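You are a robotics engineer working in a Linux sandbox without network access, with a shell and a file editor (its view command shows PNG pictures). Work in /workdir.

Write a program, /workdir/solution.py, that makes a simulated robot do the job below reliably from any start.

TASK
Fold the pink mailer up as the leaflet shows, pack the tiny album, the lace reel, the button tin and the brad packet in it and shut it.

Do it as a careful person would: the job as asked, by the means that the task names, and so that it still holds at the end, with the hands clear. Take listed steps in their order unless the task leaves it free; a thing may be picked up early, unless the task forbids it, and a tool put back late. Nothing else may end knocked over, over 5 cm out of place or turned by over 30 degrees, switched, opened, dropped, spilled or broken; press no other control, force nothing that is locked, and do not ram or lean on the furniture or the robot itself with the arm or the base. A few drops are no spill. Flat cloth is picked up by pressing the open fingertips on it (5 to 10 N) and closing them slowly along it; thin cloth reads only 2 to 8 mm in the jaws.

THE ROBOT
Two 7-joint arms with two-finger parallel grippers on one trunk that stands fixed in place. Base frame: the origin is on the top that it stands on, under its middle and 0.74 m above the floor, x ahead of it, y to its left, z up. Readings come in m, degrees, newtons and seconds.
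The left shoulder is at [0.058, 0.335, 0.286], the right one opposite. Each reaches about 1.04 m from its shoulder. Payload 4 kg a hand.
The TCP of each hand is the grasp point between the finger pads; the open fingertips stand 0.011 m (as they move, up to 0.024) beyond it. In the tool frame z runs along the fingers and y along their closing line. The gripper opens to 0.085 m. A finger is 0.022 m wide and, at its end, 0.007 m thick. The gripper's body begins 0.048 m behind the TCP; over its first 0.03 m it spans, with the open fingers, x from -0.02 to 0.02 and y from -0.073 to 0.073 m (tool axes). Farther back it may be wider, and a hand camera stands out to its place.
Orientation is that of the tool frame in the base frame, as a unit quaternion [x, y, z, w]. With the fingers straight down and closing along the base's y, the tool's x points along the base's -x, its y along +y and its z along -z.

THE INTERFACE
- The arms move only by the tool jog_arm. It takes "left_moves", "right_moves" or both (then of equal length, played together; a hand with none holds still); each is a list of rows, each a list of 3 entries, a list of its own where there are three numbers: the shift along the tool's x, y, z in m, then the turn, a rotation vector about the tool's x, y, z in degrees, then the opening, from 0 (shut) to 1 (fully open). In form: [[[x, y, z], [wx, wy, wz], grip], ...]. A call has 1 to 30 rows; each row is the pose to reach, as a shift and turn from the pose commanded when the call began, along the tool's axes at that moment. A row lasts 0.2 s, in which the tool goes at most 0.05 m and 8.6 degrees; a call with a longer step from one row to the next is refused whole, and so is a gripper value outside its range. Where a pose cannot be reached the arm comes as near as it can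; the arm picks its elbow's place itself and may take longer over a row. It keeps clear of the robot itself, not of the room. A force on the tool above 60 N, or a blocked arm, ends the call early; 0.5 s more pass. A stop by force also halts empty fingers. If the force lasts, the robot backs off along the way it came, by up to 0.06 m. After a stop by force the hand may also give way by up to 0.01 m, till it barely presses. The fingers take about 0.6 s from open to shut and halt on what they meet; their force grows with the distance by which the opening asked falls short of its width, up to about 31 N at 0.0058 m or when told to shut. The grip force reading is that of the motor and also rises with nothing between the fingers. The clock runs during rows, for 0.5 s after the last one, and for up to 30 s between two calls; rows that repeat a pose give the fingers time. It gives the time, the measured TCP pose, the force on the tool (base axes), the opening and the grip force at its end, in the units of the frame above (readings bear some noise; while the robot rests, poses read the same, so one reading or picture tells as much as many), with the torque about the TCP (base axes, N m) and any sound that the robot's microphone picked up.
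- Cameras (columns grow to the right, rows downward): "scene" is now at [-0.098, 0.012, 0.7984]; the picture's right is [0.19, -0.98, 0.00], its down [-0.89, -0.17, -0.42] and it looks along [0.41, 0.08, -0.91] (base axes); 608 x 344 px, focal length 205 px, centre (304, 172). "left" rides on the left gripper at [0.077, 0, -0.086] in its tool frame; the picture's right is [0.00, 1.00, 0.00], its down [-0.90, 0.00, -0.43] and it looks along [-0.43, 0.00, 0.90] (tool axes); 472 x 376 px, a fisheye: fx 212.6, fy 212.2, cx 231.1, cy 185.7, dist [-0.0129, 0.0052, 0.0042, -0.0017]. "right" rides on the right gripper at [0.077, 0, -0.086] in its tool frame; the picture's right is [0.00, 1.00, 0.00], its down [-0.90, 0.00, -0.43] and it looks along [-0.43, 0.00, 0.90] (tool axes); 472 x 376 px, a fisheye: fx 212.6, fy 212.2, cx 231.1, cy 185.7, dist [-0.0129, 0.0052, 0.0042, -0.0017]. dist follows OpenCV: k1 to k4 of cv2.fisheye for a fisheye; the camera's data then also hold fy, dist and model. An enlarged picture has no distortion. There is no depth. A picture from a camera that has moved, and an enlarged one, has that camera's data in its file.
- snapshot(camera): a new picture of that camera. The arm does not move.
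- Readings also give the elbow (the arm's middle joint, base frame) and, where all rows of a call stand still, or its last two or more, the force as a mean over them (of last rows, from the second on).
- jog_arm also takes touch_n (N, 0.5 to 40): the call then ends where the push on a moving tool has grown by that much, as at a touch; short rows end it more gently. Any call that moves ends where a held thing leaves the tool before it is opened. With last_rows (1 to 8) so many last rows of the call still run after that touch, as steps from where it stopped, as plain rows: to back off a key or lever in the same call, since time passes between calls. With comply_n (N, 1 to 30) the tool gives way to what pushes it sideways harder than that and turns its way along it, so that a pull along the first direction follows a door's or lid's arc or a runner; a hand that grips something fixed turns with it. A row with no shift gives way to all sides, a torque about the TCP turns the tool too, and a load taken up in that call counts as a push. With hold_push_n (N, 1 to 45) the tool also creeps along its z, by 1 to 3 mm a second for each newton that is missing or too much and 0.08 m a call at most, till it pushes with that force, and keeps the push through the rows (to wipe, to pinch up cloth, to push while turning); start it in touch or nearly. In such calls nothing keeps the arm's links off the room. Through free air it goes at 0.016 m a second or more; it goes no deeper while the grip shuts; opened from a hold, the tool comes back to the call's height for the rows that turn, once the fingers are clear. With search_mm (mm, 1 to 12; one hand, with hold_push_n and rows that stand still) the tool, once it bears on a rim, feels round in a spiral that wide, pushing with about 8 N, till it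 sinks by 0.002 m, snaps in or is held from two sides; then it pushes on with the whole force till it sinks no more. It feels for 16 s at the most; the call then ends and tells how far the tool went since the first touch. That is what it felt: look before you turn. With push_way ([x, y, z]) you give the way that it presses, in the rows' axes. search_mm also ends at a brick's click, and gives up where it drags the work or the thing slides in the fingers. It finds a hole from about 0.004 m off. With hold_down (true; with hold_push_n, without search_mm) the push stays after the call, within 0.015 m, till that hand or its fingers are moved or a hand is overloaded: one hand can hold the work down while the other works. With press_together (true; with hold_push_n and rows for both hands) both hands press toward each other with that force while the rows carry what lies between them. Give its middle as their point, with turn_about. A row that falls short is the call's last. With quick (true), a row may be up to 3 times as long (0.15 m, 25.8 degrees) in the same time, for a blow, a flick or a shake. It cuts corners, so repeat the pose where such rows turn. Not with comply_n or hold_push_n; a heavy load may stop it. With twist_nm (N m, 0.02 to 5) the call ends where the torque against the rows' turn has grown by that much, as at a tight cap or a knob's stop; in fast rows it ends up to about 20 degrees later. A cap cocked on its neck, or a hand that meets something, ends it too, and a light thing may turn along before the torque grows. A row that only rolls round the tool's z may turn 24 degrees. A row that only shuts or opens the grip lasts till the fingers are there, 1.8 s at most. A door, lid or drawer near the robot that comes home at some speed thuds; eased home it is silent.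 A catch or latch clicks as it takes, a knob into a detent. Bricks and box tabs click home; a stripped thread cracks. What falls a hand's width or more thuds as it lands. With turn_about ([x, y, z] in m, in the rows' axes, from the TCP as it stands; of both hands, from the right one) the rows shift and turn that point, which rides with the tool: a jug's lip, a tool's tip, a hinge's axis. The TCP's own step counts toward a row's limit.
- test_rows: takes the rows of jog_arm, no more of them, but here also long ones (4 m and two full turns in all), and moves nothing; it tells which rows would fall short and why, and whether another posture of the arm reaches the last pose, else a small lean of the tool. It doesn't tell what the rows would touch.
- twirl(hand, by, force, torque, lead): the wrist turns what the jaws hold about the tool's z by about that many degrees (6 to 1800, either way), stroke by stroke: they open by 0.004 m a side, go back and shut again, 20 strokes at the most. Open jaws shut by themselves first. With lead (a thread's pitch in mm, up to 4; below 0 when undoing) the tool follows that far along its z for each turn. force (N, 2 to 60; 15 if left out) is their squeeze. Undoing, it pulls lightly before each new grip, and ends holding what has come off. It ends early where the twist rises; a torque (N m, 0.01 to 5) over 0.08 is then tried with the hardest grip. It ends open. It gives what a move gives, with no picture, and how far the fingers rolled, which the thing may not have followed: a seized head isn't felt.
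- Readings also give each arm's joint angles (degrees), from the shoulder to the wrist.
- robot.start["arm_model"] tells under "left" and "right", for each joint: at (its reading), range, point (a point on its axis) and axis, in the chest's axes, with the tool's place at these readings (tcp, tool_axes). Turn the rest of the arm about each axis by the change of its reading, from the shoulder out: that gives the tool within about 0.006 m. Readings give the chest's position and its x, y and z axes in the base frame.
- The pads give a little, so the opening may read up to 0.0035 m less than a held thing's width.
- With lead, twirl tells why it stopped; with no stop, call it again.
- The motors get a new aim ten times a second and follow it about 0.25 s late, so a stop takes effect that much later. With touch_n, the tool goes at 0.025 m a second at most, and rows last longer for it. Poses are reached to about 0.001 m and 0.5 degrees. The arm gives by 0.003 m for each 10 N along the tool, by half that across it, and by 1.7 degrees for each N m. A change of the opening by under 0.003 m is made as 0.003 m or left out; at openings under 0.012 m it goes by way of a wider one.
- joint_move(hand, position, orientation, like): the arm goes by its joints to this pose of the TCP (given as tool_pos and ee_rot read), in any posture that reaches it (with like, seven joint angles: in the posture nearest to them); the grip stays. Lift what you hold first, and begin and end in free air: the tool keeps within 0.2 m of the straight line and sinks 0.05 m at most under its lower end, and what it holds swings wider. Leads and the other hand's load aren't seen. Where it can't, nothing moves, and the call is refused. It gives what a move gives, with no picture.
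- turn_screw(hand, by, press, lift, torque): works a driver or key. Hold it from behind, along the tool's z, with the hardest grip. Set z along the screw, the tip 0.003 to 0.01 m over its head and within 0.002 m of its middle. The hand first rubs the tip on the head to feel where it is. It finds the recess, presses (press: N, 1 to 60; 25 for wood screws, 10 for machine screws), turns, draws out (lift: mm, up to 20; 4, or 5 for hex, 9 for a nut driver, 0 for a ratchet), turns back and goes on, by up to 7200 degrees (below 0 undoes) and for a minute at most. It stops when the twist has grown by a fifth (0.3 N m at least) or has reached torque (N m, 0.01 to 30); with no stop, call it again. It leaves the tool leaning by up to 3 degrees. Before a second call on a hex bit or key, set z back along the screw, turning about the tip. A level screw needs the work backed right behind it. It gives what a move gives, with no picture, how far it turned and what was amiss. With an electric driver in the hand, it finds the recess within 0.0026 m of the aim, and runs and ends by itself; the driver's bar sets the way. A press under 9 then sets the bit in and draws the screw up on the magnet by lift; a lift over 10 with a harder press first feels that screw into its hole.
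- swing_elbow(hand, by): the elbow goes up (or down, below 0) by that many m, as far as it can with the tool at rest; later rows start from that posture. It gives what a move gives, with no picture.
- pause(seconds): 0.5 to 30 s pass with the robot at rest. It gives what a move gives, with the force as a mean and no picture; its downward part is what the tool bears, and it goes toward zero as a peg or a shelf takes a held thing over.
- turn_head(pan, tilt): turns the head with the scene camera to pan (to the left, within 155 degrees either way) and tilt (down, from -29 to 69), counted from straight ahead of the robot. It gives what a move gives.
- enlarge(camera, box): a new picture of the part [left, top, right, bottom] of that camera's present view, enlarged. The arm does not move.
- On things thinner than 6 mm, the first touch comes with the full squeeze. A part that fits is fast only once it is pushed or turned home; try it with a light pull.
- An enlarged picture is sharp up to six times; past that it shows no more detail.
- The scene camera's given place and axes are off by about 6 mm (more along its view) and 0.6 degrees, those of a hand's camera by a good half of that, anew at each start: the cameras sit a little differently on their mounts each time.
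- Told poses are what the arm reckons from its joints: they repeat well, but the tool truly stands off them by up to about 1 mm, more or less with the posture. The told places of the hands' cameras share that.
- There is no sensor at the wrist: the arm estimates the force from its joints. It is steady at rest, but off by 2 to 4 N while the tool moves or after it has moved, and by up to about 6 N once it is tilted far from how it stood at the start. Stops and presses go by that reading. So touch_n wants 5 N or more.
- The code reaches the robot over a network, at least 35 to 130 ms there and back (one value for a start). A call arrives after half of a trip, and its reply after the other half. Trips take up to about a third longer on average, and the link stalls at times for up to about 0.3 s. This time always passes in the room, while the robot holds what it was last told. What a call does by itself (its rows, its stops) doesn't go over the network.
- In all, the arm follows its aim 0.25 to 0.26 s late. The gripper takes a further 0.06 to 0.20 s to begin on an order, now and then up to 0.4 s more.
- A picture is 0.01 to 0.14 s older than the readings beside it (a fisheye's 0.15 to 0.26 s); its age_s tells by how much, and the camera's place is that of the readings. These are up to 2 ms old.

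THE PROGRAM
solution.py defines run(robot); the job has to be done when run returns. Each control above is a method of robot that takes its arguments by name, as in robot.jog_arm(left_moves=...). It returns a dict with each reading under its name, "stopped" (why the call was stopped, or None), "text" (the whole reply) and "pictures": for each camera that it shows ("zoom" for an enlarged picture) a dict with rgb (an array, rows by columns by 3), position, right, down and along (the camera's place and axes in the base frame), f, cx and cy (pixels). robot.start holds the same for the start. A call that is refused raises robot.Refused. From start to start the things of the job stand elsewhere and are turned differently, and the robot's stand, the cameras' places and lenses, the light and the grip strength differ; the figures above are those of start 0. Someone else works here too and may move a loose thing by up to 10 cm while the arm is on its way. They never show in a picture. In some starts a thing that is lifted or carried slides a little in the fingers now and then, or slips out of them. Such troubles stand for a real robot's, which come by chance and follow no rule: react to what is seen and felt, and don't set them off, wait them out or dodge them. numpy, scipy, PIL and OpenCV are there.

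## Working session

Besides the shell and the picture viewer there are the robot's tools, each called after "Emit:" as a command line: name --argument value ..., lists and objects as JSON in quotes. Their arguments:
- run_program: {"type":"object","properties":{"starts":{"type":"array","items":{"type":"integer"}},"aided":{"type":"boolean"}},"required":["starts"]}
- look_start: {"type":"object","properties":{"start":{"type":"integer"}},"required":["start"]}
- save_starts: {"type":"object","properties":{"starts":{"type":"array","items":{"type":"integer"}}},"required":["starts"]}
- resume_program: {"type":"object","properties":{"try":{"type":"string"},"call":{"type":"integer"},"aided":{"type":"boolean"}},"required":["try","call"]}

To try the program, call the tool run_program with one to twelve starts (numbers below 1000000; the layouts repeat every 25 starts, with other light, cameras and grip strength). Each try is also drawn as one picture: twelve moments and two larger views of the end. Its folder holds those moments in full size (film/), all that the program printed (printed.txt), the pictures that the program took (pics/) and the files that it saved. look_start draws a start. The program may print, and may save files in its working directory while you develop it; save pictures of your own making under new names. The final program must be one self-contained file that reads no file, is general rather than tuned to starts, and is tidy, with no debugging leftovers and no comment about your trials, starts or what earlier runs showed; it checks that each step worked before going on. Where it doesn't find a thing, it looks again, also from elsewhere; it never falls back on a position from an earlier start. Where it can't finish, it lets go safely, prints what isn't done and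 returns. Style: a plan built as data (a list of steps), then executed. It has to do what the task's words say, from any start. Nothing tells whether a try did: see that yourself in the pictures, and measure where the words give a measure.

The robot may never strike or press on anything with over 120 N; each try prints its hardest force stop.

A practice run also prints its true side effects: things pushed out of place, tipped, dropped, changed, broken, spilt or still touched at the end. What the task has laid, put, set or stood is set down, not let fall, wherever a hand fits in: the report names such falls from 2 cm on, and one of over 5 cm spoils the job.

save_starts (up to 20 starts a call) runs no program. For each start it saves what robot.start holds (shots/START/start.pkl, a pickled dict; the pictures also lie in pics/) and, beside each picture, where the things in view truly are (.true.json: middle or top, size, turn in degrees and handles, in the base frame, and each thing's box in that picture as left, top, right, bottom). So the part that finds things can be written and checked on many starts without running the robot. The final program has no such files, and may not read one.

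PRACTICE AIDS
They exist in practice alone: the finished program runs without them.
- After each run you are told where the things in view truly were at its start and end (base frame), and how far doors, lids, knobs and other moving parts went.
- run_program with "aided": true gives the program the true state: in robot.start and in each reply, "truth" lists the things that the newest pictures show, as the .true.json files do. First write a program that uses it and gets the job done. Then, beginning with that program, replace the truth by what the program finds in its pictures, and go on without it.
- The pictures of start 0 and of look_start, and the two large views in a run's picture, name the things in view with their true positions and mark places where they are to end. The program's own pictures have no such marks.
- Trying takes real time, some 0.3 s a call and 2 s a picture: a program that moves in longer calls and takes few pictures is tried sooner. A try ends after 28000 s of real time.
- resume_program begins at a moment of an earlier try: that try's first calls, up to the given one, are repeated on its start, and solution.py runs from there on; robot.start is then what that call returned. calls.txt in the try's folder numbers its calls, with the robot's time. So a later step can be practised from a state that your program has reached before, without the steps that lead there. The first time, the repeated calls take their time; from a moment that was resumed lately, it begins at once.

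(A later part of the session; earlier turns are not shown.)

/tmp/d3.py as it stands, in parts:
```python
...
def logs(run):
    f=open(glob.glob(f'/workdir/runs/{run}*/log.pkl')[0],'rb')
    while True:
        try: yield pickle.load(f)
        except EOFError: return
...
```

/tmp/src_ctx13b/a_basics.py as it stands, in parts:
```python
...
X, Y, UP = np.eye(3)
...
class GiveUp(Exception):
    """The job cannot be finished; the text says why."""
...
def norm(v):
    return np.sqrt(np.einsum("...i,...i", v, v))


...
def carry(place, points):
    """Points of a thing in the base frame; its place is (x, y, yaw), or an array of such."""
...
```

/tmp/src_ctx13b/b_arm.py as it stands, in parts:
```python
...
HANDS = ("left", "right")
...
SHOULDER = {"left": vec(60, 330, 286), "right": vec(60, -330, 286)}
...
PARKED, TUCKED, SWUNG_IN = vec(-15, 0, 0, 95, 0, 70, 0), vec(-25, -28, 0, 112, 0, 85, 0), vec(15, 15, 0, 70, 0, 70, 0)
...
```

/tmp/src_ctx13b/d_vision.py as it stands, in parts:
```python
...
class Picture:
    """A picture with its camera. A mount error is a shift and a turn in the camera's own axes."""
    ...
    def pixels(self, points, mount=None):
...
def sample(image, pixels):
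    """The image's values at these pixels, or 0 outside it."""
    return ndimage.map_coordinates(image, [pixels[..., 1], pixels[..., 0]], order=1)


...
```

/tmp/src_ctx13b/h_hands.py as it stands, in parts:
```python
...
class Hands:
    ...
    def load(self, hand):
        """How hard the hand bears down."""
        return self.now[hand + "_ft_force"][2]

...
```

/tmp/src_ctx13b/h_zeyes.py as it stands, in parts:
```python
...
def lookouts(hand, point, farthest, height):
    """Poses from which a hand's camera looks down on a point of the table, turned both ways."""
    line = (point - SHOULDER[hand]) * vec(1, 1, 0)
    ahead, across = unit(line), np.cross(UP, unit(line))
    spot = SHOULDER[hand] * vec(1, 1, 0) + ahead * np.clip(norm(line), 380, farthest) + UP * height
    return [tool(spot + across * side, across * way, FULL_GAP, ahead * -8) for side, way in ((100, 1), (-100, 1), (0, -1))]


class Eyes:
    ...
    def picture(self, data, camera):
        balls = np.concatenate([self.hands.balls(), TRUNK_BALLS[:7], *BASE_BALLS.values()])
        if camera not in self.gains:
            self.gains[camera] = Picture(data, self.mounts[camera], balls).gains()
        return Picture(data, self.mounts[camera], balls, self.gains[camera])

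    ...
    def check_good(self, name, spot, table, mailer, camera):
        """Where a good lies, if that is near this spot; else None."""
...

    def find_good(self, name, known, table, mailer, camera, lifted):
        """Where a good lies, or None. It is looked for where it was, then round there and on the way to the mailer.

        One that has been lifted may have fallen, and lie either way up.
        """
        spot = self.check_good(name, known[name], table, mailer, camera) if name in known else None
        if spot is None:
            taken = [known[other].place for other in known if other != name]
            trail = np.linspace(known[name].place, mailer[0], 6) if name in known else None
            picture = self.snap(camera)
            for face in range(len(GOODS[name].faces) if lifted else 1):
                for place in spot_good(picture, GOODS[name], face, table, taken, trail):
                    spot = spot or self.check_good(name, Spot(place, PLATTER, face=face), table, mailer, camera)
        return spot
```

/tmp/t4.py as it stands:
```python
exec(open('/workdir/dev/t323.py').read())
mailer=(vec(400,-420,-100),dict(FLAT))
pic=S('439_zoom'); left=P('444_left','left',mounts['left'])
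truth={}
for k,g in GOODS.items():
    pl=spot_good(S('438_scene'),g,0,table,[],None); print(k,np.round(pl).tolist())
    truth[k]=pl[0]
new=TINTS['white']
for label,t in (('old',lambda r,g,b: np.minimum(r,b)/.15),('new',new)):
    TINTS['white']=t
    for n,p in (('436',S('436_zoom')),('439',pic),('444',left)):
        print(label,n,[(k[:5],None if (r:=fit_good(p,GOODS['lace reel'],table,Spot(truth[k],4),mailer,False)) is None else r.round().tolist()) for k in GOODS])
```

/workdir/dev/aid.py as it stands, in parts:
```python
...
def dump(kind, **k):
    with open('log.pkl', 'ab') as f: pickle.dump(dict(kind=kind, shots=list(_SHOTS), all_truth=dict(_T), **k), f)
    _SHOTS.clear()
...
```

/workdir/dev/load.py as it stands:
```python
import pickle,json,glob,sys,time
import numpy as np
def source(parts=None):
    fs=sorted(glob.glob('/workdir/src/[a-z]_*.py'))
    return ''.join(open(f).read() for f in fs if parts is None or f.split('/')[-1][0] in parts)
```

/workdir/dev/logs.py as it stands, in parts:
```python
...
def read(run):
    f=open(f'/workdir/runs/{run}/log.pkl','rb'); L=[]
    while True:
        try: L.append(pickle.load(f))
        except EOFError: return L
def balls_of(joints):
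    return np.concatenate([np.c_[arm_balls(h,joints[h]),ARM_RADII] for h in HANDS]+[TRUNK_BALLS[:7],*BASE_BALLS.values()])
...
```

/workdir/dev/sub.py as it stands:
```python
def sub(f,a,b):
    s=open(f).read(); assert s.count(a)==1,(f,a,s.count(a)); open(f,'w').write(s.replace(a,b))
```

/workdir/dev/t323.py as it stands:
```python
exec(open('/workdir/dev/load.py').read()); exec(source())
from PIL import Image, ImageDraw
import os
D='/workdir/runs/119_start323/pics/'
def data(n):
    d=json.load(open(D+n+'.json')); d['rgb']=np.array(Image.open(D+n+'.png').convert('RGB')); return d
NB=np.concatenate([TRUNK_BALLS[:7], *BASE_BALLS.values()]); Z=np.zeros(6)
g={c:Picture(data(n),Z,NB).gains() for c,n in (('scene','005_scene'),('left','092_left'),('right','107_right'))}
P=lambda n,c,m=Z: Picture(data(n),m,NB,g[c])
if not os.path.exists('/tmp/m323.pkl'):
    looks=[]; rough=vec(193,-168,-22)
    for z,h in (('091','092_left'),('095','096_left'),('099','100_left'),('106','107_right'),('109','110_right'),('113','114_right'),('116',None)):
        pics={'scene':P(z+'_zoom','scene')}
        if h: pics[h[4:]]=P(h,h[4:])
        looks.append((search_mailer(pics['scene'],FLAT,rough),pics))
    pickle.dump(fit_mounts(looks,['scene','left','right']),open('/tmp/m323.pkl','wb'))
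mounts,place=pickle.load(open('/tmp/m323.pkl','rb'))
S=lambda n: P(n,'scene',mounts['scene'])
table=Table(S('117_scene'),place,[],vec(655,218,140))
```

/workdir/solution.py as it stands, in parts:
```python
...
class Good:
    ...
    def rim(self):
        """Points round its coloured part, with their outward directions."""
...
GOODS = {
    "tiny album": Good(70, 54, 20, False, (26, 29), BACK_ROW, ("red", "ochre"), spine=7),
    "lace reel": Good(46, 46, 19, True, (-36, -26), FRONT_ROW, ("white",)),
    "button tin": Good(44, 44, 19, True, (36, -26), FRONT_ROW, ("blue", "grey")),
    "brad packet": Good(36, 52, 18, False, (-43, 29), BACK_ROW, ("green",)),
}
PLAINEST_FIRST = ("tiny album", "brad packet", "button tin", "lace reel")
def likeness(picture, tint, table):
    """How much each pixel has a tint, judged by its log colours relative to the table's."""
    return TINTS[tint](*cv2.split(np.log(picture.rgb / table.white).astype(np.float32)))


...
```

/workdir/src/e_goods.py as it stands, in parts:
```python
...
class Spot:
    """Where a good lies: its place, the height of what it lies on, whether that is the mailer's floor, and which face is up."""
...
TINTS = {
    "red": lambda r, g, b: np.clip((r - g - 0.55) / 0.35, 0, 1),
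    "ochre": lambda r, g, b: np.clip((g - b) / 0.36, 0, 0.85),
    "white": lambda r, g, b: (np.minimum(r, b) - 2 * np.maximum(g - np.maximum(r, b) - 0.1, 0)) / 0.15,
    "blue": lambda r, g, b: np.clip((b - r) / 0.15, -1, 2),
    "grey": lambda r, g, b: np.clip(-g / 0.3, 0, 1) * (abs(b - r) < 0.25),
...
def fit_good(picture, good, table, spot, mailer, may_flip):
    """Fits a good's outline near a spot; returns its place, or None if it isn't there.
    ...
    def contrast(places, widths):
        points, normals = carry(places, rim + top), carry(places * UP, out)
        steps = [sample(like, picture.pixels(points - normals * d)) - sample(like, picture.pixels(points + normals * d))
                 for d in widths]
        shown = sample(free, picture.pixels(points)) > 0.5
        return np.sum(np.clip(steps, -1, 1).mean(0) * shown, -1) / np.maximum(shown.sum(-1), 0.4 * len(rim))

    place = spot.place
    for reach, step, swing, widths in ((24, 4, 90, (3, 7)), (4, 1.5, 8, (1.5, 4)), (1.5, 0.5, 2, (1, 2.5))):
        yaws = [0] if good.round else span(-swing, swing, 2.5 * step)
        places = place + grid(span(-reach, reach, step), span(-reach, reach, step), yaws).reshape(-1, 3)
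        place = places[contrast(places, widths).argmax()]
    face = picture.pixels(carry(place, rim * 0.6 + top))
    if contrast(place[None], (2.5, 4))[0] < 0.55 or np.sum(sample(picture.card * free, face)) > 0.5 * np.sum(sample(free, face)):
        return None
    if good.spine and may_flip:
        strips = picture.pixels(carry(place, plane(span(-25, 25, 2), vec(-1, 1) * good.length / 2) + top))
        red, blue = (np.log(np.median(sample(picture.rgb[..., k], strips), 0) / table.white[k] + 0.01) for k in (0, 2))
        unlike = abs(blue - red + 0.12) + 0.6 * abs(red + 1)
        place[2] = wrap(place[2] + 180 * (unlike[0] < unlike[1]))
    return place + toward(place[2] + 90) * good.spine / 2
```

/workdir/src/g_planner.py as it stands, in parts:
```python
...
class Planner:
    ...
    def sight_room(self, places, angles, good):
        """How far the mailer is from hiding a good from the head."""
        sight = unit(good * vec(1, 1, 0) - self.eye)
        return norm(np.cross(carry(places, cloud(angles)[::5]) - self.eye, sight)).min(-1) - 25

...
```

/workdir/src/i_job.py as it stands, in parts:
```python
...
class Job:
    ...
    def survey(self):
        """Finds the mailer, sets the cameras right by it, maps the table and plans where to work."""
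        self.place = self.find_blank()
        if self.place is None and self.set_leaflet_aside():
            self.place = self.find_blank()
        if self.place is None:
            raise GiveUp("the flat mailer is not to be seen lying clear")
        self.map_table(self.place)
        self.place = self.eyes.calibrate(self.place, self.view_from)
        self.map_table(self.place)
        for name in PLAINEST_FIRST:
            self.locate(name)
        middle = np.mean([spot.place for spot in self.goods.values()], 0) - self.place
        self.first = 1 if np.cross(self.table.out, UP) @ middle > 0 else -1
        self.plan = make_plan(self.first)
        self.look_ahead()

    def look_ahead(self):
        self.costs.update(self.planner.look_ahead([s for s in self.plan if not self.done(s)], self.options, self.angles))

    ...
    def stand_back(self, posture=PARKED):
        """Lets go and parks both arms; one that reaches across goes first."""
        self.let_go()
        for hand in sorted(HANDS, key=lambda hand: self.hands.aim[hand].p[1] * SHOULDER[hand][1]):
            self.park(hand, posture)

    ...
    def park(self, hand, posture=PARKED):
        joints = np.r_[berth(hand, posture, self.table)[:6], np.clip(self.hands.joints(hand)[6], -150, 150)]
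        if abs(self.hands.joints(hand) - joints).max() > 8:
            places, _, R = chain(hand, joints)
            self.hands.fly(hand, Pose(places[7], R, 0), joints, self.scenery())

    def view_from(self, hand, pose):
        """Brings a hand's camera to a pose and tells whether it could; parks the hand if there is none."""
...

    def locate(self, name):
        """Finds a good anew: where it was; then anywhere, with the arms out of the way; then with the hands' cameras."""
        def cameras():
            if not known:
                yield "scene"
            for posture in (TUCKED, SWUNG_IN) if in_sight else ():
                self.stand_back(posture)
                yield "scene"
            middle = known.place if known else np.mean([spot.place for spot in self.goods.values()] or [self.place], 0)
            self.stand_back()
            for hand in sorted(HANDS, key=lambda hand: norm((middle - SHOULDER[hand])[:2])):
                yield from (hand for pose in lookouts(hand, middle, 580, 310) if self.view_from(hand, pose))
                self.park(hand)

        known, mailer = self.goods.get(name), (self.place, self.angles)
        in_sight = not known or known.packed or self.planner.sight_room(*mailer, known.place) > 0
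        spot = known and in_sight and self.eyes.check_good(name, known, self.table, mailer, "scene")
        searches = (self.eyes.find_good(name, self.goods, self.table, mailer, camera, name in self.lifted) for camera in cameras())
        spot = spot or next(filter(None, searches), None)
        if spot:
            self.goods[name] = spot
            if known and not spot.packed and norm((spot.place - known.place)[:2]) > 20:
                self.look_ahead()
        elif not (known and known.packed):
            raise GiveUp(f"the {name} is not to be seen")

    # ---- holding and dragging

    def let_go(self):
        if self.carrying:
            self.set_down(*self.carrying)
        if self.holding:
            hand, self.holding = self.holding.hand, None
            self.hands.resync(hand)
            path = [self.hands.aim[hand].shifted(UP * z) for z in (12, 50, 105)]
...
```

```bash
cd /workdir && sed -i 's/for k,g in GOODS.items():/for k,gd in GOODS.items():/; s/,g,0,table/,gd,0,table/' /tmp/t4.py && python3 /tmp/t4.py; cat dev/logs.py; ls runs/*/log*.pkl 2>/dev/null | wc -l; ls runs/*/*.pkl | sed 's/.*\///' | sort | uniq -c
```

```text
tiny album [[564.0, -108.0, 0.0], [592.0, -84.0, 0.0], [528.0, -112.0, 0.0], [268.0, -388.0, 0.0]]
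lace reel [[596.0, 16.0, 0.0], [516.0, -44.0, 0.0], [728.0, 444.0, 0.0], [360.0, 788.0, 0.0]]
button tin [[648.0, -48.0, 0.0], [512.0, -44.0, 0.0], [368.0, 788.0, 0.0], [592.0, 20.0, 0.0]]
brad packet [[592.0, 16.0, 0.0], [516.0, -44.0, 0.0], [496.0, -176.0, 0.0], [660.0, -356.0, 0.0]]
old 436 [('tiny ', None), ('lace ', [587.0, 11.0, 0.0]), ('butto', None), ('brad ', [587.0, 11.0, 0.0])]
old 439 [('tiny ', [552.0, -118.0, 0.0]), ('lace ', [586.0, 12.0, 0.0]), ('butto', None), ('brad ', [586.0, 12.0, 0.0])]
old 444 [('tiny ', None), ('lace ', None), ('butto', None), ('brad ', None)]
new 436 [('tiny ', None), ('lace ', None), ('butto', None), ('brad ', None)]
new 439 [('tiny ', [552.0, -118.0, 0.0]), ('lace ', [588.0, 13.0, 0.0]), ('butto', None), ('brad ', [588.0, 13.0, 0.0])]
new 444 [('tiny ', None), ('lace ', None), ('butto', None), ('brad ', None)]
exec(open('/workdir/dev/load.py').read()); exec(source())
def read(run):
    f=open(f'/workdir/runs/{run}/log.pkl','rb'); L=[]
    while True:
        try: L.append(pickle.load(f))
        except EOFError: return L
def balls_of(joints):
    return np.concatenate([np.c_[arm_balls(h,joints[h]),ARM_RADII] for h in HANDS]+[TRUNK_BALLS[:7],*BASE_BALLS.values()])
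def short(n): return ''.join(w[0] for w in n.split() if w != 'the')
def gains_of(L):
    G={}
    for e in L:
        if 'overview' in e and 'scene' not in G: G['scene']=Picture(e['overview'],e['shots'][-1]['mount'],balls_of(e['shots'][-1]['joints'])).gains()
        for s in e['shots']:
            if s['camera']!='scene' and s['camera'] not in G: G[s['camera']]=Picture(s['data'],s['mount'],balls_of(s['joints'])).gains()
    return G
def pic_of(s,G): return Picture(s['data'],s['mount'],balls_of(s['joints']),s.get('gains',G.get(s['camera'],1)))
63
     63 log.pkl
      4 moves.pkl
      4 state_100.pkl
      2 state_101.pkl
      2 state_102.pkl
      1 state_103.pkl
      2 state_104.pkl
      2 state_105.pkl
      1 state_106.pkl
      3 state_107.pkl
      5 state_108.pkl
      7 state_109.pkl
      2 state_110.pkl
      3 state_111.pkl
      6 state_112.pkl
      3 state_113.pkl
      8 state_114.pkl
      2 state_115.pkl
      2 state_116.pkl
      2 state_117.pkl
      2 state_118.pkl
      4 state_119.pkl
      4 state_120.pkl
      1 state_1216.pkl
      3 state_122.pkl
      1 state_123.pkl
      1 state_124.pkl
      5 state_125.pkl
      2 state_126.pkl
      2 state_127.pkl
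      2 state_128.pkl
      2 state_129.pkl
      4 state_130.pkl
      4 state_131.pkl
      2 state_132.pkl
      1 state_133.pkl
      3 state_134.pkl
      3 state_135.pkl
      4 state_136.pkl
      2 state_137.pkl
      2 state_138.pkl
      5 state_139.pkl
      5 state_140.pkl
      2 state_141.pkl
      1 state_142.pkl
      2 state_143.pkl
      3 state_144.pkl
      2 state_145.pkl
      2 state_146.pkl
      2 state_147.pkl
      6 state_148.pkl
      1 state_150.pkl
      2 state_151.pkl
      5 state_152.pkl
      1 state_154.pkl
      2 state_155.pkl
      3 state_156.pkl
      3 state_157.pkl
      4 state_158.pkl
      2 state_160.pkl
      3 state_161.pkl
      5 state_162.pkl
      4 state_163.pkl
      3 state_164.pkl
      1 state_165.pkl
      2 state_166.pkl
      3 state_167.pkl
      1 state_168.pkl
      1 state_169.pkl
      1 state_171.pkl
      5 state_172.pkl
      3 state_173.pkl
      1 state_174.pkl
      1 state_175.pkl
      4 state_176.pkl
      4 state_177.pkl
      3 state_178.pkl
      1 state_179.pkl
      7 state_18.pkl
      7 state_180.pkl
      1 state_181.pkl
      2 state_182.pkl
      2 state_183.pkl
      2 state_184.pkl
      1 state_187.pkl
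      1 state_188.pkl
      2 state_189.pkl
      1 state_190.pkl
      1 state_191.pkl
      1 state_192.pkl
      1 state_194.pkl
      2 state_196.pkl
      2 state_197.pkl
      1 state_198.pkl
      4 state_199.pkl
      1 state_200.pkl
      2 state_202.pkl
      4 state_203.pkl
      4 state_204.pkl
      2 state_205.pkl
      4 state_206.pkl
      3 state_209.pkl
      1 state_210.pkl
      1 state_214.pkl
      1 state_215.pkl
      5 state_216.pkl
      3 state_217.pkl
      1 state_218.pkl
      5 state_219.pkl
      4 state_220.pkl
      1 state_221.pkl
      2 state_222.pkl
      2 state_223.pkl
      1 state_224.pkl
      3 state_226.pkl
      1 state_227.pkl
      1 state_228.pkl
      1 state_231.pkl
      4 state_233.pkl
      2 state_234.pkl
      1 state_235.pkl
      2 state_237.pkl
      2 state_238.pkl
      1 state_239.pkl
      3 state_240.pkl
      2 state_241.pkl
      1 state_244.pkl
      3 state_245.pkl
      1 state_246.pkl
      2 state_247.pkl
      1 state_248.pkl
      2 state_250.pkl
      3 state_251.pkl
      1 state_252.pkl
      3 state_253.pkl
      2 state_255.pkl
      1 state_256.pkl
      2 state_257.pkl
      4 state_258.pkl
      3 state_259.pkl
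      1 state_260.pkl
      2 state_261.pkl
      4 state_262.pkl
      2 state_264.pkl
      1 state_265.pkl
      3 state_266.pkl
      1 state_267.pkl
      1 state_268.pkl
      2 state_269.pkl
      2 state_270.pkl
      1 state_271.pkl
      1 state_273.pkl
      1 state_274.pkl
      2 state_275.pkl
      1 state_276.pkl
      2 state_277.pkl
      1 state_278.pkl
      1 state_279.pkl
      2 state_280.pkl
      6 state_281.pkl
      2 state_282.pkl
      4 state_283.pkl
      2 state_284.pkl
      1 state_285.pkl
      2 state_286.pkl
      3 state_287.pkl
      4 state_289.pkl
      1 state_290.pkl
      1 state_291.pkl
      1 state_292.pkl
      3 state_293.pkl
      2 state_294.pkl
      3 state_297.pkl
      1 state_298.pkl
      1 state_299.pkl
      3 state_300.pkl
      1 state_301.pkl
      2 state_302.pkl
      2 state_303.pkl
      1 state_304.pkl
      1 state_305.pkl
      3 state_306.pkl
      1 state_307.pkl
      1 state_308.pkl
      5 state_309.pkl
      3 state_31.pkl
      2 state_310.pkl
      2 state_311.pkl
      1 state_312.pkl
      2 state_313.pkl
      3 state_315.pkl
      1 state_316.pkl
      2 state_317.pkl
      2 state_319.pkl
      4 state_32.pkl
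      1 state_320.pkl
      2 state_321.pkl
      2 state_322.pkl
      3 state_323.pkl
      2 state_324.pkl
      2 state_325.pkl
      1 state_326.pkl
      1 state_327.pkl
      2 state_329.pkl
      1 state_330.pkl
      3 state_331.pkl
      4 state_332.pkl
      1 state_333.pkl
      3 state_334.pkl
      3 state_335.pkl
      1 state_336.pkl
      4 state_337.pkl
      1 state_338.pkl
      1 state_339.pkl
      5 state_34.pkl
      1 state_340.pkl
      2 state_342.pkl
      1 state_343.pkl
      2 state_344.pkl
      2 state_345.pkl
      3 state_348.pkl
      1 state_350.pkl
      1 state_351.pkl
      4 state_352.pkl
      3 state_354.pkl
      1 state_355.pkl
      2 state_356.pkl
      3 state_357.pkl
      1 state_358.pkl
      4 state_359.pkl
     17 state_36.pkl
      3 state_360.pkl
      3 state_362.pkl
      2 state_363.pkl
      4 state_364.pkl
      2 state_365.pkl
      2 state_366.pkl
      1 state_367.pkl
      1 state_368.pkl
      1 state_369.pkl
     16 state_37.pkl
      2 state_371.pkl
      1 state_372.pkl
      1 state_374.pkl
      1 state_375.pkl
      3 state_376.pkl
      1 state_377.pkl
      2 state_378.pkl
      2 state_379.pkl
      3 state_38.pkl
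      1 state_380.pkl
      1 state_381.pkl
      1 state_382.pkl
      2 state_383.pkl
      4 state_384.pkl
      3 state_385.pkl
      1 state_386.pkl
      1 state_389.pkl
      1 state_390.pkl
      2 state_393.pkl
      1 state_394.pkl
      1 state_395.pkl
      3 state_399.pkl
      1 state_401.pkl
      1 state_402.pkl
      1 state_403.pkl
      1 state_405.pkl
      1 state_407.pkl
      1 state_408.pkl
      1 state_414.pkl
      1 state_423.pkl
      1 state_424.pkl
      2 state_425.pkl
      2 state_437.pkl
      1 state_44.pkl
      1 state_443.pkl
      1 state_448.pkl
      1 state_46.pkl
      1 state_465.pkl
      1 state_466.pkl
      1 state_469.pkl
      6 state_47.pkl
      1 state_470.pkl
      1 state_48.pkl
      1 state_485.pkl
      9 state_49.pkl
      1 state_492.pkl
     10 state_50.pkl
      1 state_501.pkl
      1 state_505.pkl
     11 state_51.pkl
      1 state_516.pkl
      1 state_53.pkl
      1 state_530.pkl
      1 state_531.pkl
      1 state_536.pkl
      3 state_54.pkl
      1 state_55.pkl
      2 state_56.pkl
      5 state_57.pkl
      2 state_58.pkl
      4 state_59.pkl
      3 state_62.pkl
      5 state_63.pkl
      5 state_64.pkl
      2 state_65.pkl
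      3 state_66.pkl
      3 state_67.pkl
      1 state_68.pkl
      2 state_70.pkl
      2 state_73.pkl
      3 state_74.pkl
      2 state_76.pkl
      4 state_78.pkl
      4 state_79.pkl
      1 state_80.pkl
      1 state_81.pkl
      3 state_82.pkl
      5 state_83.pkl
      1 state_84.pkl
      5 state_85.pkl
      3 state_86.pkl
      3 state_87.pkl
      2 state_88.pkl
      1 state_89.pkl
      3 state_90.pkl
      2 state_91.pkl
      5 state_92.pkl
      3 state_93.pkl
      6 state_94.pkl
      4 state_95.pkl
      4 state_96.pkl
      3 state_97.pkl
      1 state_98.pkl
      1 state_99.pkl
```

```bash
cd /workdir && ls runs/*/log.pkl | sed 's/runs.//; s/.log.pkl//' | tr '\n' ' '; grep -n "kind\|def \|log(" dev/aid.py | head -50
```

```text
075_start20 076_start20 077_start20 077_start3 078_start1 078_start13 078_start20 078_start21 079_start21 080_start21 081_start21 082_start21 083_start21 084_start21 088_start100 088_start104 088_start107 088_start111 088_start113 088_start121 093_start210 093_start215 093_start217 093_start218 093_start222 094_start222 095_start222 096_start222 097_start222 098_start222 099_start222 104_start257 104_start260 104_start261 104_start268 104_start272 104_start274 105_start268 107_start276 107_start277 107_start279 107_start281 107_start289 107_start293 108_start281 109_start281 110_start223 111_start223 111_start264 111_start278 111_start280 111_start283 111_start284 112_start262 112_start266 112_start269 112_start270 112_start273 112_start289 113_start269 114_start269 115_start269 116_start269 7:def _c(self, name, **a):
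28:def true_place():
36:def true_goods(mailer):
45:def short(n): return ''.join(w[0] for w in n.split() if w != 'the')
48:def _p(self, data, camera):
54:def dump(kind, **k):
55:    with open('log.pkl', 'ab') as f: pickle.dump(dict(kind=kind, shots=list(_SHOTS), all_truth=dict(_T), **k), f)
58:def track(self, place, angles, step=None):
73:def check_good(self, k, spot, table, mailer, camera):
81:def calibrate(self, place, view_from):
89:def settle(self, step):
99:def state(self):
101:def fold(self, step, choice):
105:def drag(self, pinch, path, choice):
108:def pack(self, step):
115:def play(self, hand, moves):
129:    def survey(self):
145:def run(robot):
```

```bash
cd /workdir && sed -n 28,82p dev/aid.py
```

```text
def true_place():
    V = {'front wall': (0, -66.5), 'back wall': (0, 66.4), 'right outer wall': (108.4, 0), 'left outer wall': (-108.4, 0)}
    A = [(0, 0)]; B = [_T['pink mailer']['centre'][:2]]
    for n in _FRESH:
        if n in V: A.append(V[n]); B.append(_T[n]['pivot'][:2])
    A = np.array(A); B = np.array(B) * 1000; a = A - A.mean(0); c = B - B.mean(0)
    th = np.degrees(np.arctan2((a[:, 0] * c[:, 1] - a[:, 1] * c[:, 0]).sum(), (a * c).sum())) if len(A) > 3 else _T['pink mailer']['yaw']
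    return vec(*(B.mean(0) - turn(UP, th)[:2, :2] @ A.mean(0)), th)
def true_goods(mailer):
    out = {}
    for k in GOODS:
        if k in _T:
            t = _T[k]; p = vec(1000 * t['centre'][0], 1000 * t['centre'][1], t['yaw'] + (90 if k == 'tiny album' else 0))
            z = 1000 * t['centre'][2] - GOODS[k].height / 2
            inside = mailer is not None and (abs(uncarry(mailer, p * vec(1, 1, 0))[:2]) < (95, 60)).all()
            out[k] = Spot(p, CARD if inside else (4 if z > 2 else 0), bool(inside))
    return out
def short(n): return ''.join(w[0] for w in n.split() if w != 'the')
_SHOTS = []
_picture = Eyes.picture
def _p(self, data, camera):
    p = _picture(self, data, camera)
    _SHOTS.append(dict(data=dict(data), camera=camera, mount=self.mounts[camera].copy(), gains=self.gains[camera], joints={h: self.hands.joints(h) for h in HANDS},
                       truth={k: _T[k] for k in _FRESH}, place=true_place() if 'pink mailer' in _FRESH else None, n=_N[0]))
    return p
Eyes.picture = _p
def dump(kind, **k):
    with open('log.pkl', 'ab') as f: pickle.dump(dict(kind=kind, shots=list(_SHOTS), all_truth=dict(_T), **k), f)
    _SHOTS.clear()
_track, _goods, _cal = Eyes.track, Eyes.check_good, Eyes.calibrate
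def track(self, place, angles, step=None):
    _SHOTS.clear()
    if MODE == 'truth':
        self.zoom(carry(place, outline_cloud(angles)), 40)
        seen = true_place(), {n: _T[n]['now'] if n in _FRESH and 'now' in _T[n] else (step.leaves.get(n, angles[n]) if step and ('roll' not in step.name or True) else (dict(zip(step.leaves, (52, 37, 70))).get(n, angles[n]) if step else angles[n])) for n in angles}
    else: seen = _track(self, place, angles, step)
    if len(_SHOTS) > 1: print('   track', _N[0], 'took', len(_SHOTS), 'pictures')
    dump('track', place=place, angles=angles, step=step and step.name, seen=seen, overview=self.overview.data)
    if MODE != 'truth' and 'pink mailer' in _T:
        if seen is None: print('   track: none', _N[0])
        else:
            e = seen[0] - true_place(); e[2] = wrap(e[2])
            off = ' '.join(f"{short(n)} {seen[1][n]:.0f}/{_T[n]['now']:.0f}" for n in _FRESH if n in angles and 'now' in _T[n] and abs(seen[1][n] - _T[n]['now']) > (7 if step and n in step.least else 20) and step)
            if norm(e * vec(1, 1, 2)) > 4 or off: print('   track', _N[0], 'error', e.round(1), off)
    return seen
def check_good(self, k, spot, table, mailer, camera):
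    seen = _goods(self, k, spot, table, mailer, camera); t = true_goods(None).get(k)
    if seen is None: print('   good', _N[0], k, camera, 'not seen')
    elif t and k in _FRESH:
        e = seen.place - t.place; e[2] = 0 if GOODS[k].round else (e[2] + 90) % 180 - 90
        if norm(e * vec(1, 1, .5)) > (3 if camera != 'scene' else 6): print('   good', _N[0], k, camera, 'error', e.round(1))
    dump('good', name=k, spot=vars(spot), mailer=mailer, camera=camera, seen=seen and vars(seen), white=table.white, woody=table.woody)
    return seen
def calibrate(self, place, view_from):
    _SHOTS.clear(); p = _cal(self, place, view_from); dump('cal', seen=p)
```

```bash
cd /workdir && cat > dev/twhite.py <<'E'
exec(open('/workdir/dev/logs.py').read())
import glob, types
rows=[]; cases=[]
for f in sorted(glob.glob('/workdir/runs/1[01]*/log.pkl')):
    run=f.split('/')[-2]
    for e in read(run):
        if e['kind']!='good' or not e['shots']: continue
        s=e['shots'][-1]; cases.append((run,e['name'],e['spot'],e['mailer'],e['camera'],e['seen'],e['white'],s))
pickle.dump(cases,open('/tmp/goodcases.pkl','wb'))
for run,name,spot,mailer,camera,seen,white,s in cases:
    if name!='lace reel' or seen is None: continue
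    p=Picture(s['data'],s['mount'],balls_of(s['joints']),s['gains']); G=GOODS[name]; rim=G.rim()[0]
    L=np.log(p.rgb/white)
    at=lambda k: np.stack([sample(L[...,c].astype(np.float32),p.pixels(carry(seen['place'],rim*k+UP*(seen['floor']+19)))) for c in range(3)],-1)
    a,b=at(.8),at(1.15)
    rows.append((seen['packed'],camera=='scene',np.percentile(a[:,[0,2]].min(1),25),np.median(np.ptp(a,axis=1)),np.median(b[:,[0,2]].min(1))))
R=np.array(rows,float)
for pk in (0,1):
    for sc in (0,1):
        m=(R[:,0]==pk)&(R[:,1]==sc)
        if m.any(): print(pk,sc,m.sum(),[np.percentile(R[m,k],[0,10,50,90,100]).round(2).tolist() for k in (2,3,4)])
E
python3 dev/twhite.py
```

```text
0 0 27 [[-1.12, -0.66, -0.3, -0.01, 0.01], [0.03, 0.05, 0.08, 0.19, 0.27], [-1.53, -1.46, -0.97, -0.74, -0.7]]
0 1 52 [[-0.17, -0.14, -0.05, 0.03, 0.05], [0.01, 0.01, 0.04, 0.11, 0.13], [-1.35, -1.2, -1.08, -0.93, -0.83]]
1 0 1 [[-1.28, -1.28, -1.28, -1.28, -1.28], [0.36, 0.36, 0.36, 0.36, 0.36], [-1.45, -1.45, -1.45, -1.45, -1.45]]
1 1 24 [[-1.06, -0.85, -0.12, -0.01, 0.01], [0.01, 0.01, 0.05, 0.14, 0.27], [-1.15, -0.69, -0.53, -0.41, -0.35]]
```

```bash
cd /workdir/src && python3 - <<'E'
exec(open('/workdir/dev/sub.py').read())
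sub('e_goods.py','''    "white": lambda r, g, b: (np.minimum(r, b) - 2 * np.maximum(g - np.maximum(r, b) - 0.1, 0)) / 0.15,''',
'''    "white": lambda r, g, b: np.maximum(np.minimum(r, b) / 0.15 - 40 * np.maximum(np.ptp([r, g, b], axis=0) - 0.3, 0), -12),''')
E
cd /workdir && python3 /tmp/t4.py | tail -9; cat > dev/twhite2.py <<'E'
exec(open('/workdir/dev/logs.py').read())
import types
cases=pickle.load(open('/tmp/goodcases.pkl','rb')); new=TINTS['white']; old=lambda r,g,b: np.minimum(r,b)/.15
E={'old':[],'new':[]}; false={'old':0,'new':0}; nf=0
for run,name,spot,mailer,camera,seen,white,s in cases:
    p=Picture(s['data'],s['mount'],balls_of(s['joints']),s['gains']); table=types.SimpleNamespace(white=white)
    sp=Spot(**(seen or spot)); sp.place=spot['place']; sp.face=0; out={}
    for k,t in (('old',old),('new',new)):
        TINTS['white']=t; out[k]=fit_good(p,GOODS['lace reel'],table,sp,mailer,False)
    T=s['truth'].get('lace reel')
    err={k:None if v is None or T is None else (v[:2]-1000*np.array(T['centre'][:2])) for k,v in out.items()}
    if name=='lace reel':
        for k in E:
            if err[k] is not None: E[k].append(norm(err[k]))
        if (out['old'] is None)!=(out['new'] is None) or (out['new'] is not None and norm(out['old']-out['new'])>2): print(run,s['n'],camera,sp.packed,{k:None if v is None else v.round(1).tolist() for k,v in err.items()})
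    else:
        nf+=1
        for k in E: false[k]+= err[k] is not None and norm(err[k])>10
        if err['new'] is not None and norm(err['new'])>10: print('false',run,s['n'],name,camera,sp.packed)
print({k:(len(v),np.percentile(v,[50,90,100]).round(1).tolist()) for k,v in E.items()},false,nf)
E
python3 dev/twhite2.py | tail -30
```

```text
lace reel [[592.0, 16.0, 0.0], [516.0, -44.0, 0.0], [728.0, 444.0, 0.0], [360.0, 788.0, 0.0]]
button tin [[648.0, -48.0, 0.0], [512.0, -44.0, 0.0], [368.0, 788.0, 0.0], [592.0, 20.0, 0.0]]
brad packet [[592.0, 16.0, 0.0], [516.0, -44.0, 0.0], [496.0, -176.0, 0.0], [660.0, -356.0, 0.0]]
old 436 [('tiny ', None), ('lace ', [587.0, 11.0, 0.0]), ('butto', None), ('brad ', [587.0, 11.0, 0.0])]
old 439 [('tiny ', [552.0, -118.0, 0.0]), ('lace ', [586.0, 12.0, 0.0]), ('butto', None), ('brad ', [586.0, 12.0, 0.0])]
old 444 [('tiny ', None), ('lace ', None), ('butto', None), ('brad ', None)]
new 436 [('tiny ', None), ('lace ', None), ('butto', None), ('brad ', None)]
new 439 [('tiny ', None), ('lace ', None), ('butto', None), ('brad ', None)]
new 444 [('tiny ', None), ('lace ', None), ('butto', None), ('brad ', None)]
false 111_start280 291 button tin right False
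false 111_start283 35 button tin scene False
false 111_start283 316 button tin scene False
false 111_start283 320 button tin right False
false 111_start283 338 brad packet scene False
false 111_start283 341 brad packet right False
false 111_start283 358 brad packet scene True
false 111_start284 334 button tin scene False
false 111_start284 374 brad packet scene True
false 112_start262 309 button tin right False
false 112_start262 327 button tin scene True
false 112_start266 33 brad packet scene False
false 112_start266 320 button tin right False
false 112_start266 347 brad packet scene False
false 112_start266 368 brad packet scene True
false 112_start273 430 button tin left False
false 112_start289 312 button tin right False
false 112_start289 332 brad packet left False
false 115_start269 294 button tin scene False
false 116_start269 317 tiny album left False
false 116_start269 327 tiny album left False
false 116_start269 492 brad packet scene False
false 116_start269 499 brad packet scene False
false 116_start269 507 brad packet left False
false 116_start269 520 brad packet left False
false 116_start269 521 brad packet left False
false 116_start269 522 brad packet left False
false 116_start269 523 brad packet left False
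false 116_start269 536 brad packet right False
{'old': (102, [1.6, 3.0, 8.5]), 'new': (102, [1.6, 3.2, 5.4])} {'old': np.int64(146), 'new': np.int64(49)} 505
```

```bash
cd /workdir/src && python3 - <<'E'
exec(open('/workdir/dev/sub.py').read())
sub('e_goods.py','''    face = picture.pixels(carry(place, rim * 0.6 + top))
    if contrast(place[None], (2.5, 4))[0] < 0.55 or np.sum(sample(picture.card * free, face)) > 0.5 * np.sum(sample(free, face)):
        return None
''','''    face, foreign = picture.pixels(carry(place, rim * 0.8 + top)), np.maximum(picture.card, like == like.min())
    if contrast(place[None], (2.5, 4))[0] < 0.55 or np.sum(sample(foreign * free, face)) > 0.5 * np.sum(sample(free, face)):
        return None
''')
E
cd /workdir && python3 dev/twhite2.py | tail -30; cat > dev/twhite3.py <<'E'
exec(open('/workdir/dev/logs.py').read())
import types
cases=pickle.load(open('/tmp/goodcases.pkl','rb')); n=0
for run,name,spot,mailer,camera,seen,white,s in cases:
    p=Picture(s['data'],s['mount'],balls_of(s['joints']),s['gains']); table=types.SimpleNamespace(white=white)
    sp=Spot(**(seen or spot)); sp.place=spot['place']
    out=fit_good(p,GOODS[name],table,sp,mailer,False); n+=1
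    T=s['truth'].get(name); err=lambda v: None if v is None or T is None else (v[:2]-1000*np.array(T['centre'][:2])).round().tolist()
    if (out is None)!=(seen is None): print(run,s['n'],name,camera,sp.packed,sp.face,'was',err(seen and seen['place']),'now',err(out))
print(n)
E
python3 dev/twhite3.py | tail -30
```

```text
false 111_start223 492 brad packet scene True
false 111_start264 347 brad packet left False
false 111_start278 35 button tin scene False
false 111_start283 35 button tin scene False
false 111_start283 316 button tin scene False
false 111_start283 320 button tin right False
false 111_start283 338 brad packet scene False
false 111_start283 341 brad packet right False
false 111_start283 358 brad packet scene True
false 111_start284 334 button tin scene False
false 111_start284 374 brad packet scene True
false 112_start262 309 button tin right False
false 112_start266 33 brad packet scene False
false 112_start266 320 button tin right False
false 112_start266 347 brad packet scene False
false 112_start266 368 brad packet scene True
false 112_start273 430 button tin left False
false 112_start289 332 brad packet left False
false 115_start269 294 button tin scene False
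false 116_start269 317 tiny album left False
false 116_start269 327 tiny album left False
false 116_start269 492 brad packet scene False
false 116_start269 499 brad packet scene False
false 116_start269 507 brad packet left False
false 116_start269 520 brad packet left False
false 116_start269 521 brad packet left False
false 116_start269 522 brad packet left False
false 116_start269 523 brad packet left False
false 116_start269 536 brad packet right False
{'old': (102, [1.6, 3.0, 8.5]), 'new': (102, [1.6, 3.2, 5.4])} {'old': np.int64(142), 'new': np.int64(44)} 505
105_start268 270 lace reel scene True 0 was [-267.0, -0.0] now None
105_start268 274 lace reel left True 0 was [-281.0, 1.0] now None
613
```

```bash
cd /workdir && cat > /tmp/t5.py <<'E'
exec(open('/workdir/dev/logs.py').read())
import types
from PIL import Image
cases=pickle.load(open('/tmp/goodcases.pkl','rb')); tiles=[]
want={('111_start283',35),('111_start283',338),('111_start283',341),('111_start283',358),('112_start266',33),('112_start262',309),('116_start269',317),('116_start269',492)}
for run,name,spot,mailer,camera,seen,white,s in cases:
    if (run,s['n']) not in want: continue
    p=Picture(s['data'],s['mount'],balls_of(s['joints']),s['gains']); table=types.SimpleNamespace(white=white)
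    sp=Spot(**(seen or spot)); sp.place=spot['place']; sp.face=0; G=GOODS['lace reel']
    out=fit_good(p,G,table,sp,mailer,False); px=p.pixels(carry(out,G.rim()[0]+UP*(sp.floor+19)))
    a=np.array(s['data']['rgb']).copy(); l=likeness(p,'white',table); b=np.uint8(np.clip((l+12)*19,0,255))[...,None].repeat(3,2)
    c=px.mean(0); r=np.ptp(px,axis=0).max()*.9; pair=[]
    for im in (a,b):
        im=np.ascontiguousarray(im)
        for q in px: cv2.circle(im,tuple(int(v) for v in q),1,(255,0,255),-1)
        pair.append(np.array(Image.fromarray(im).crop((c[0]-r,c[1]-r,c[0]+r,c[1]+r)).resize((180,180))))
    tiles.append(np.vstack(pair))
Image.fromarray(np.hstack(tiles)).save('/tmp/v.png')
E
python3 /tmp/t5.py
```

```text
(no output)
```

View /tmp/v.png

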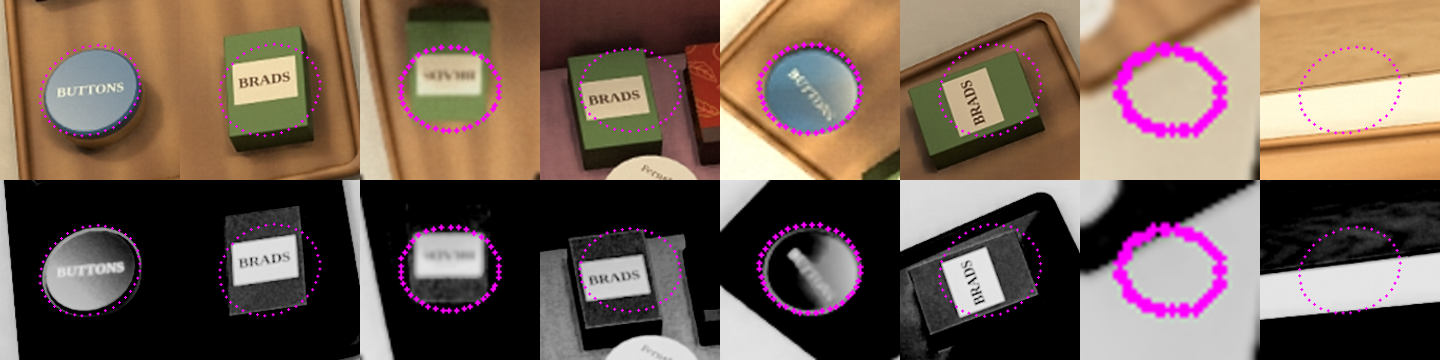

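```bash
cd /workdir/src && python3 - <<'E'
exec(open('/workdir/dev/sub.py').read())
s=open('i_job.py').read()
a=s.index('    def locate(self, name):'); b=s.index('    # ---- holding and dragging')
new='''    def in_sight(self, name):
        """Whether the head may see a good, or the mailer hides it."""
        known = self.goods.get(name)
        return not known or known.packed or self.planner.sight_room(self.place, self.angles, known.place) > 0

    def confirm(self, name):
        """Whether the head sees a good about where it was; if so, its place is brought up to date."""
        spot = self.in_sight(name) and self.eyes.check_good(name, self.goods[name], self.table, (self.place, self.angles), "scene")
        self.goods[name] = spot or self.goods[name]
        return bool(spot)

    def search(self, name, lost):
        """Looks for one of the lost goods: with the arms out of the way, then with the hands' cameras. Tells whether it was found."""
        def cameras():
            if not known:
                yield "scene"
            for posture in (TUCKED, SWUNG_IN) if self.in_sight(name) else ():
                self.stand_back(posture)
                yield "scene"
            middle = known.place if known else np.mean(taken or [self.place], 0)
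            self.stand_back()
            for hand in sorted(HANDS, key=lambda hand: norm((middle - SHOULDER[hand])[:2])):
                yield from (hand for pose in lookouts(hand, middle, 580, 310) if self.view_from(hand, pose))
                self.park(hand)

        known, taken = self.goods.get(name), [spot.place for other, spot in self.goods.items() if other not in lost]
        for camera in cameras():
            if spot := self.eyes.find_good(name, known, taken, self.table, (self.place, self.angles), camera, name in self.lifted):
                self.goods[name] = spot
                return True
        return False

    def find_lost(self, lost):
        """Searches for these goods, the plainest first, and returns those that weren't found."""
        lost = [name for name in PLAINEST_FIRST if name in lost]
        return [name for i, name in enumerate(lost) if not self.search(name, lost[i:])]

    def locate(self, name):
        """Makes sure of where a good lies. If it has moved, so may the others that are still out, and the plan is thought over."""
        def moved(good):
            return not self.goods[good].packed and norm((self.goods[good].place - before[good].place)[:2]) > 12

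        before = dict(self.goods)
        lost = [] if self.confirm(name) else [name]
        if not before[name].packed and (lost or moved(name)):
            lost += [g for g in before if g != name and not before[g].packed and self.in_sight(g) and not self.confirm(g)]
        if name in self.find_lost(lost) and not before[name].packed:
            raise GiveUp(f"the {name} is not to be seen")
        if any(map(moved, before)):
            self.look_ahead()

'''
open('i_job.py','w').write(s[:a]+new+s[b:])
sub('i_job.py','''        for name in PLAINEST_FIRST:
            self.locate(name)
''','''        if lost := self.find_lost(GOODS):
            raise GiveUp(f"the {lost[0]} is not to be seen")
''')
sub('h_zeyes.py','''    def find_good(self, name, known, table, mailer, camera, lifted):
        """Where a good lies, or None. It is looked for where it was, then round there and on the way to the mailer.

        One that has been lifted may have fallen, and lie either way up.
        """
        spot = self.check_good(name, known[name], table, mailer, camera) if name in known else None
        if spot is None:
            taken = [known[other].place for other in known if other != name]
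            trail = np.linspace(known[name].place, mailer[0], 6) if name in known else None
''','''    def find_good(self, name, known, taken, table, mailer, camera, lifted):
        """Where a good lies, or None. It is looked for where it was, then round there and on the way to the mailer.

        It isn't at the places that are taken. One that has been lifted may have fallen, and lie either way up.
        """
        spot = known and self.check_good(name, known, table, mailer, camera)
        if spot is None:
            trail = np.linspace(known.place, mailer[0], 6) if known else None
''')
E
cd /workdir; grep -n "locate\|find_good" dev/*.py src/*.py | cut -c1-160; awk 'length>135{print FILENAME": "FNR}' src/*.py
```

```text
dev/fake.py:48:    e.find_good=lambda k,known,table,mailer,camera,lifted: known.get(k) or Spot(pl(T[k])+UP*(90 if k=='tiny album' else 0),4)
dev/fake.py:54:        e.find_good=lambda k,known,table,mailer,camera,lifted: known.get(k) or Spot(**S['goods'][k])
src/h_zeyes.py:138:    def find_good(self, name, known, taken, table, mailer, camera, lifted):
src/i_job.py:194:            if spot := self.eyes.find_good(name, known, taken, self.table, (self.place, self.angles), camera, name in self.lifted):
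src/i_job.py:204:    def locate(self, name):
src/i_job.py:388:        self.locate(name)
src/i_job.py:409:        self.locate(name)
```

```bash
cd /workdir && sed -i 's/lambda k,known,table,mailer,camera,lifted: known.get(k) or/lambda k,known,taken,table,mailer,camera,lifted: known or/' dev/fake.py && sed -n 40,60p dev/fake.py | cut -c1-220; cat dev/dryall.sh; nproc; nohup bash dev/dryall.sh > /tmp/dryall.txt 2>&1 &
```

```text
    pic.mount=least_squares(lambda m:(pic.pixels(carry(P0,pts),m)-want).ravel(),pic.mount).x; e.overview=pic
    e.snap=lambda c:pic; e.find_blank=lambda:P0; e.overview=pic; e.zoom=lambda *a:pic
    globals()['search_mailer_']=search_mailer
    def cal(place,view_from):
        globals()['search_mailer']=lambda *a:P0; globals()['fit_mounts_']=fit_mounts; globals()['fit_mounts']=lambda *a:(e.mounts,P0)
        r=Eyes.calibrate(e,place,view_from); globals()['search_mailer']=search_mailer_; globals()['fit_mounts']=fit_mounts_; return r
    e.calibrate=cal
    e.track=lambda place,angles,step=None,anywhere=False:(place,{**angles,**(step.leaves if step else {})})
    e.find_good=lambda k,known,taken,table,mailer,camera,lifted: known or Spot(pl(T[k])+UP*(90 if k=='tiny album' else 0),4)
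    e.check_good=lambda k,spot,*a: spot; e.lid_from_side=lambda h,p,a:a['lid']
    if S:
        P0=S['place']; table=Table.__new__(Table); vars(table).update(S['table']); table.bumps=job.hands.bumps
        def mt(place): job.table=table; job.planner=Planner(table,e.overview.eye,job.goods,job.leaflet_home)
        job.map_table=mt; job.leaflet_home=vec(225,-35,-99.6)
        e.find_good=lambda k,known,taken,table,mailer,camera,lifted: known or Spot(**S['goods'][k])
    _slide=job.slide
    def sl(c):
        _slide(c); a,b=c.way.poses[1],c.way.poses[-2]; yaw=job.place[2]+heading(b.R[:,1])-heading(a.R[:,1])
        job.place=(b.p-carry(UP*yaw,uncarry(job.place,a.p)))*vec(1,1,0)+UP*yaw; log.append(f'SLIDE {c.hand}{c.room:.0f} {job.place.round()}')
    job.slide=sl
    global LOG; LOG=log=[]
export OMP_NUM_THREADS=1 OPENBLAS_NUM_THREADS=1
python3 dev/fake.py 0 1 2 3 4 5 6 7 8 9 10 11 > /tmp/f1.txt 2>&1 &
python3 dev/fake.py 12 13 14 15 16 17 18 19 20 21 22 24 > /tmp/f2.txt 2>&1; wait
cat /tmp/f1.txt /tmp/f2.txt | python3 -c "
import sys,re
t=sys.stdin.read().replace('\n  DRAG',' |')
bad=[]
for l in t.split('\n'):
    if '!!' in l: m=re.findall(r'(?:self|other|box) (-?\d+)',l); bad.append(l.split()[1][0]+l.split()[2][0]+'/'.join(m)); continue
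    l=re.sub(r' \w+:[LR](2\d|[3-9]\d|1\d\d)(/(2\d|[3-9]\d|1\d\d))?(?= |$)','.',l).replace(', ',',').replace(' -> ','>').replace(' room ',' r')
    print(l,'!!' if bad else '',' '.join(bad[:4])); bad=[]
"
2
```

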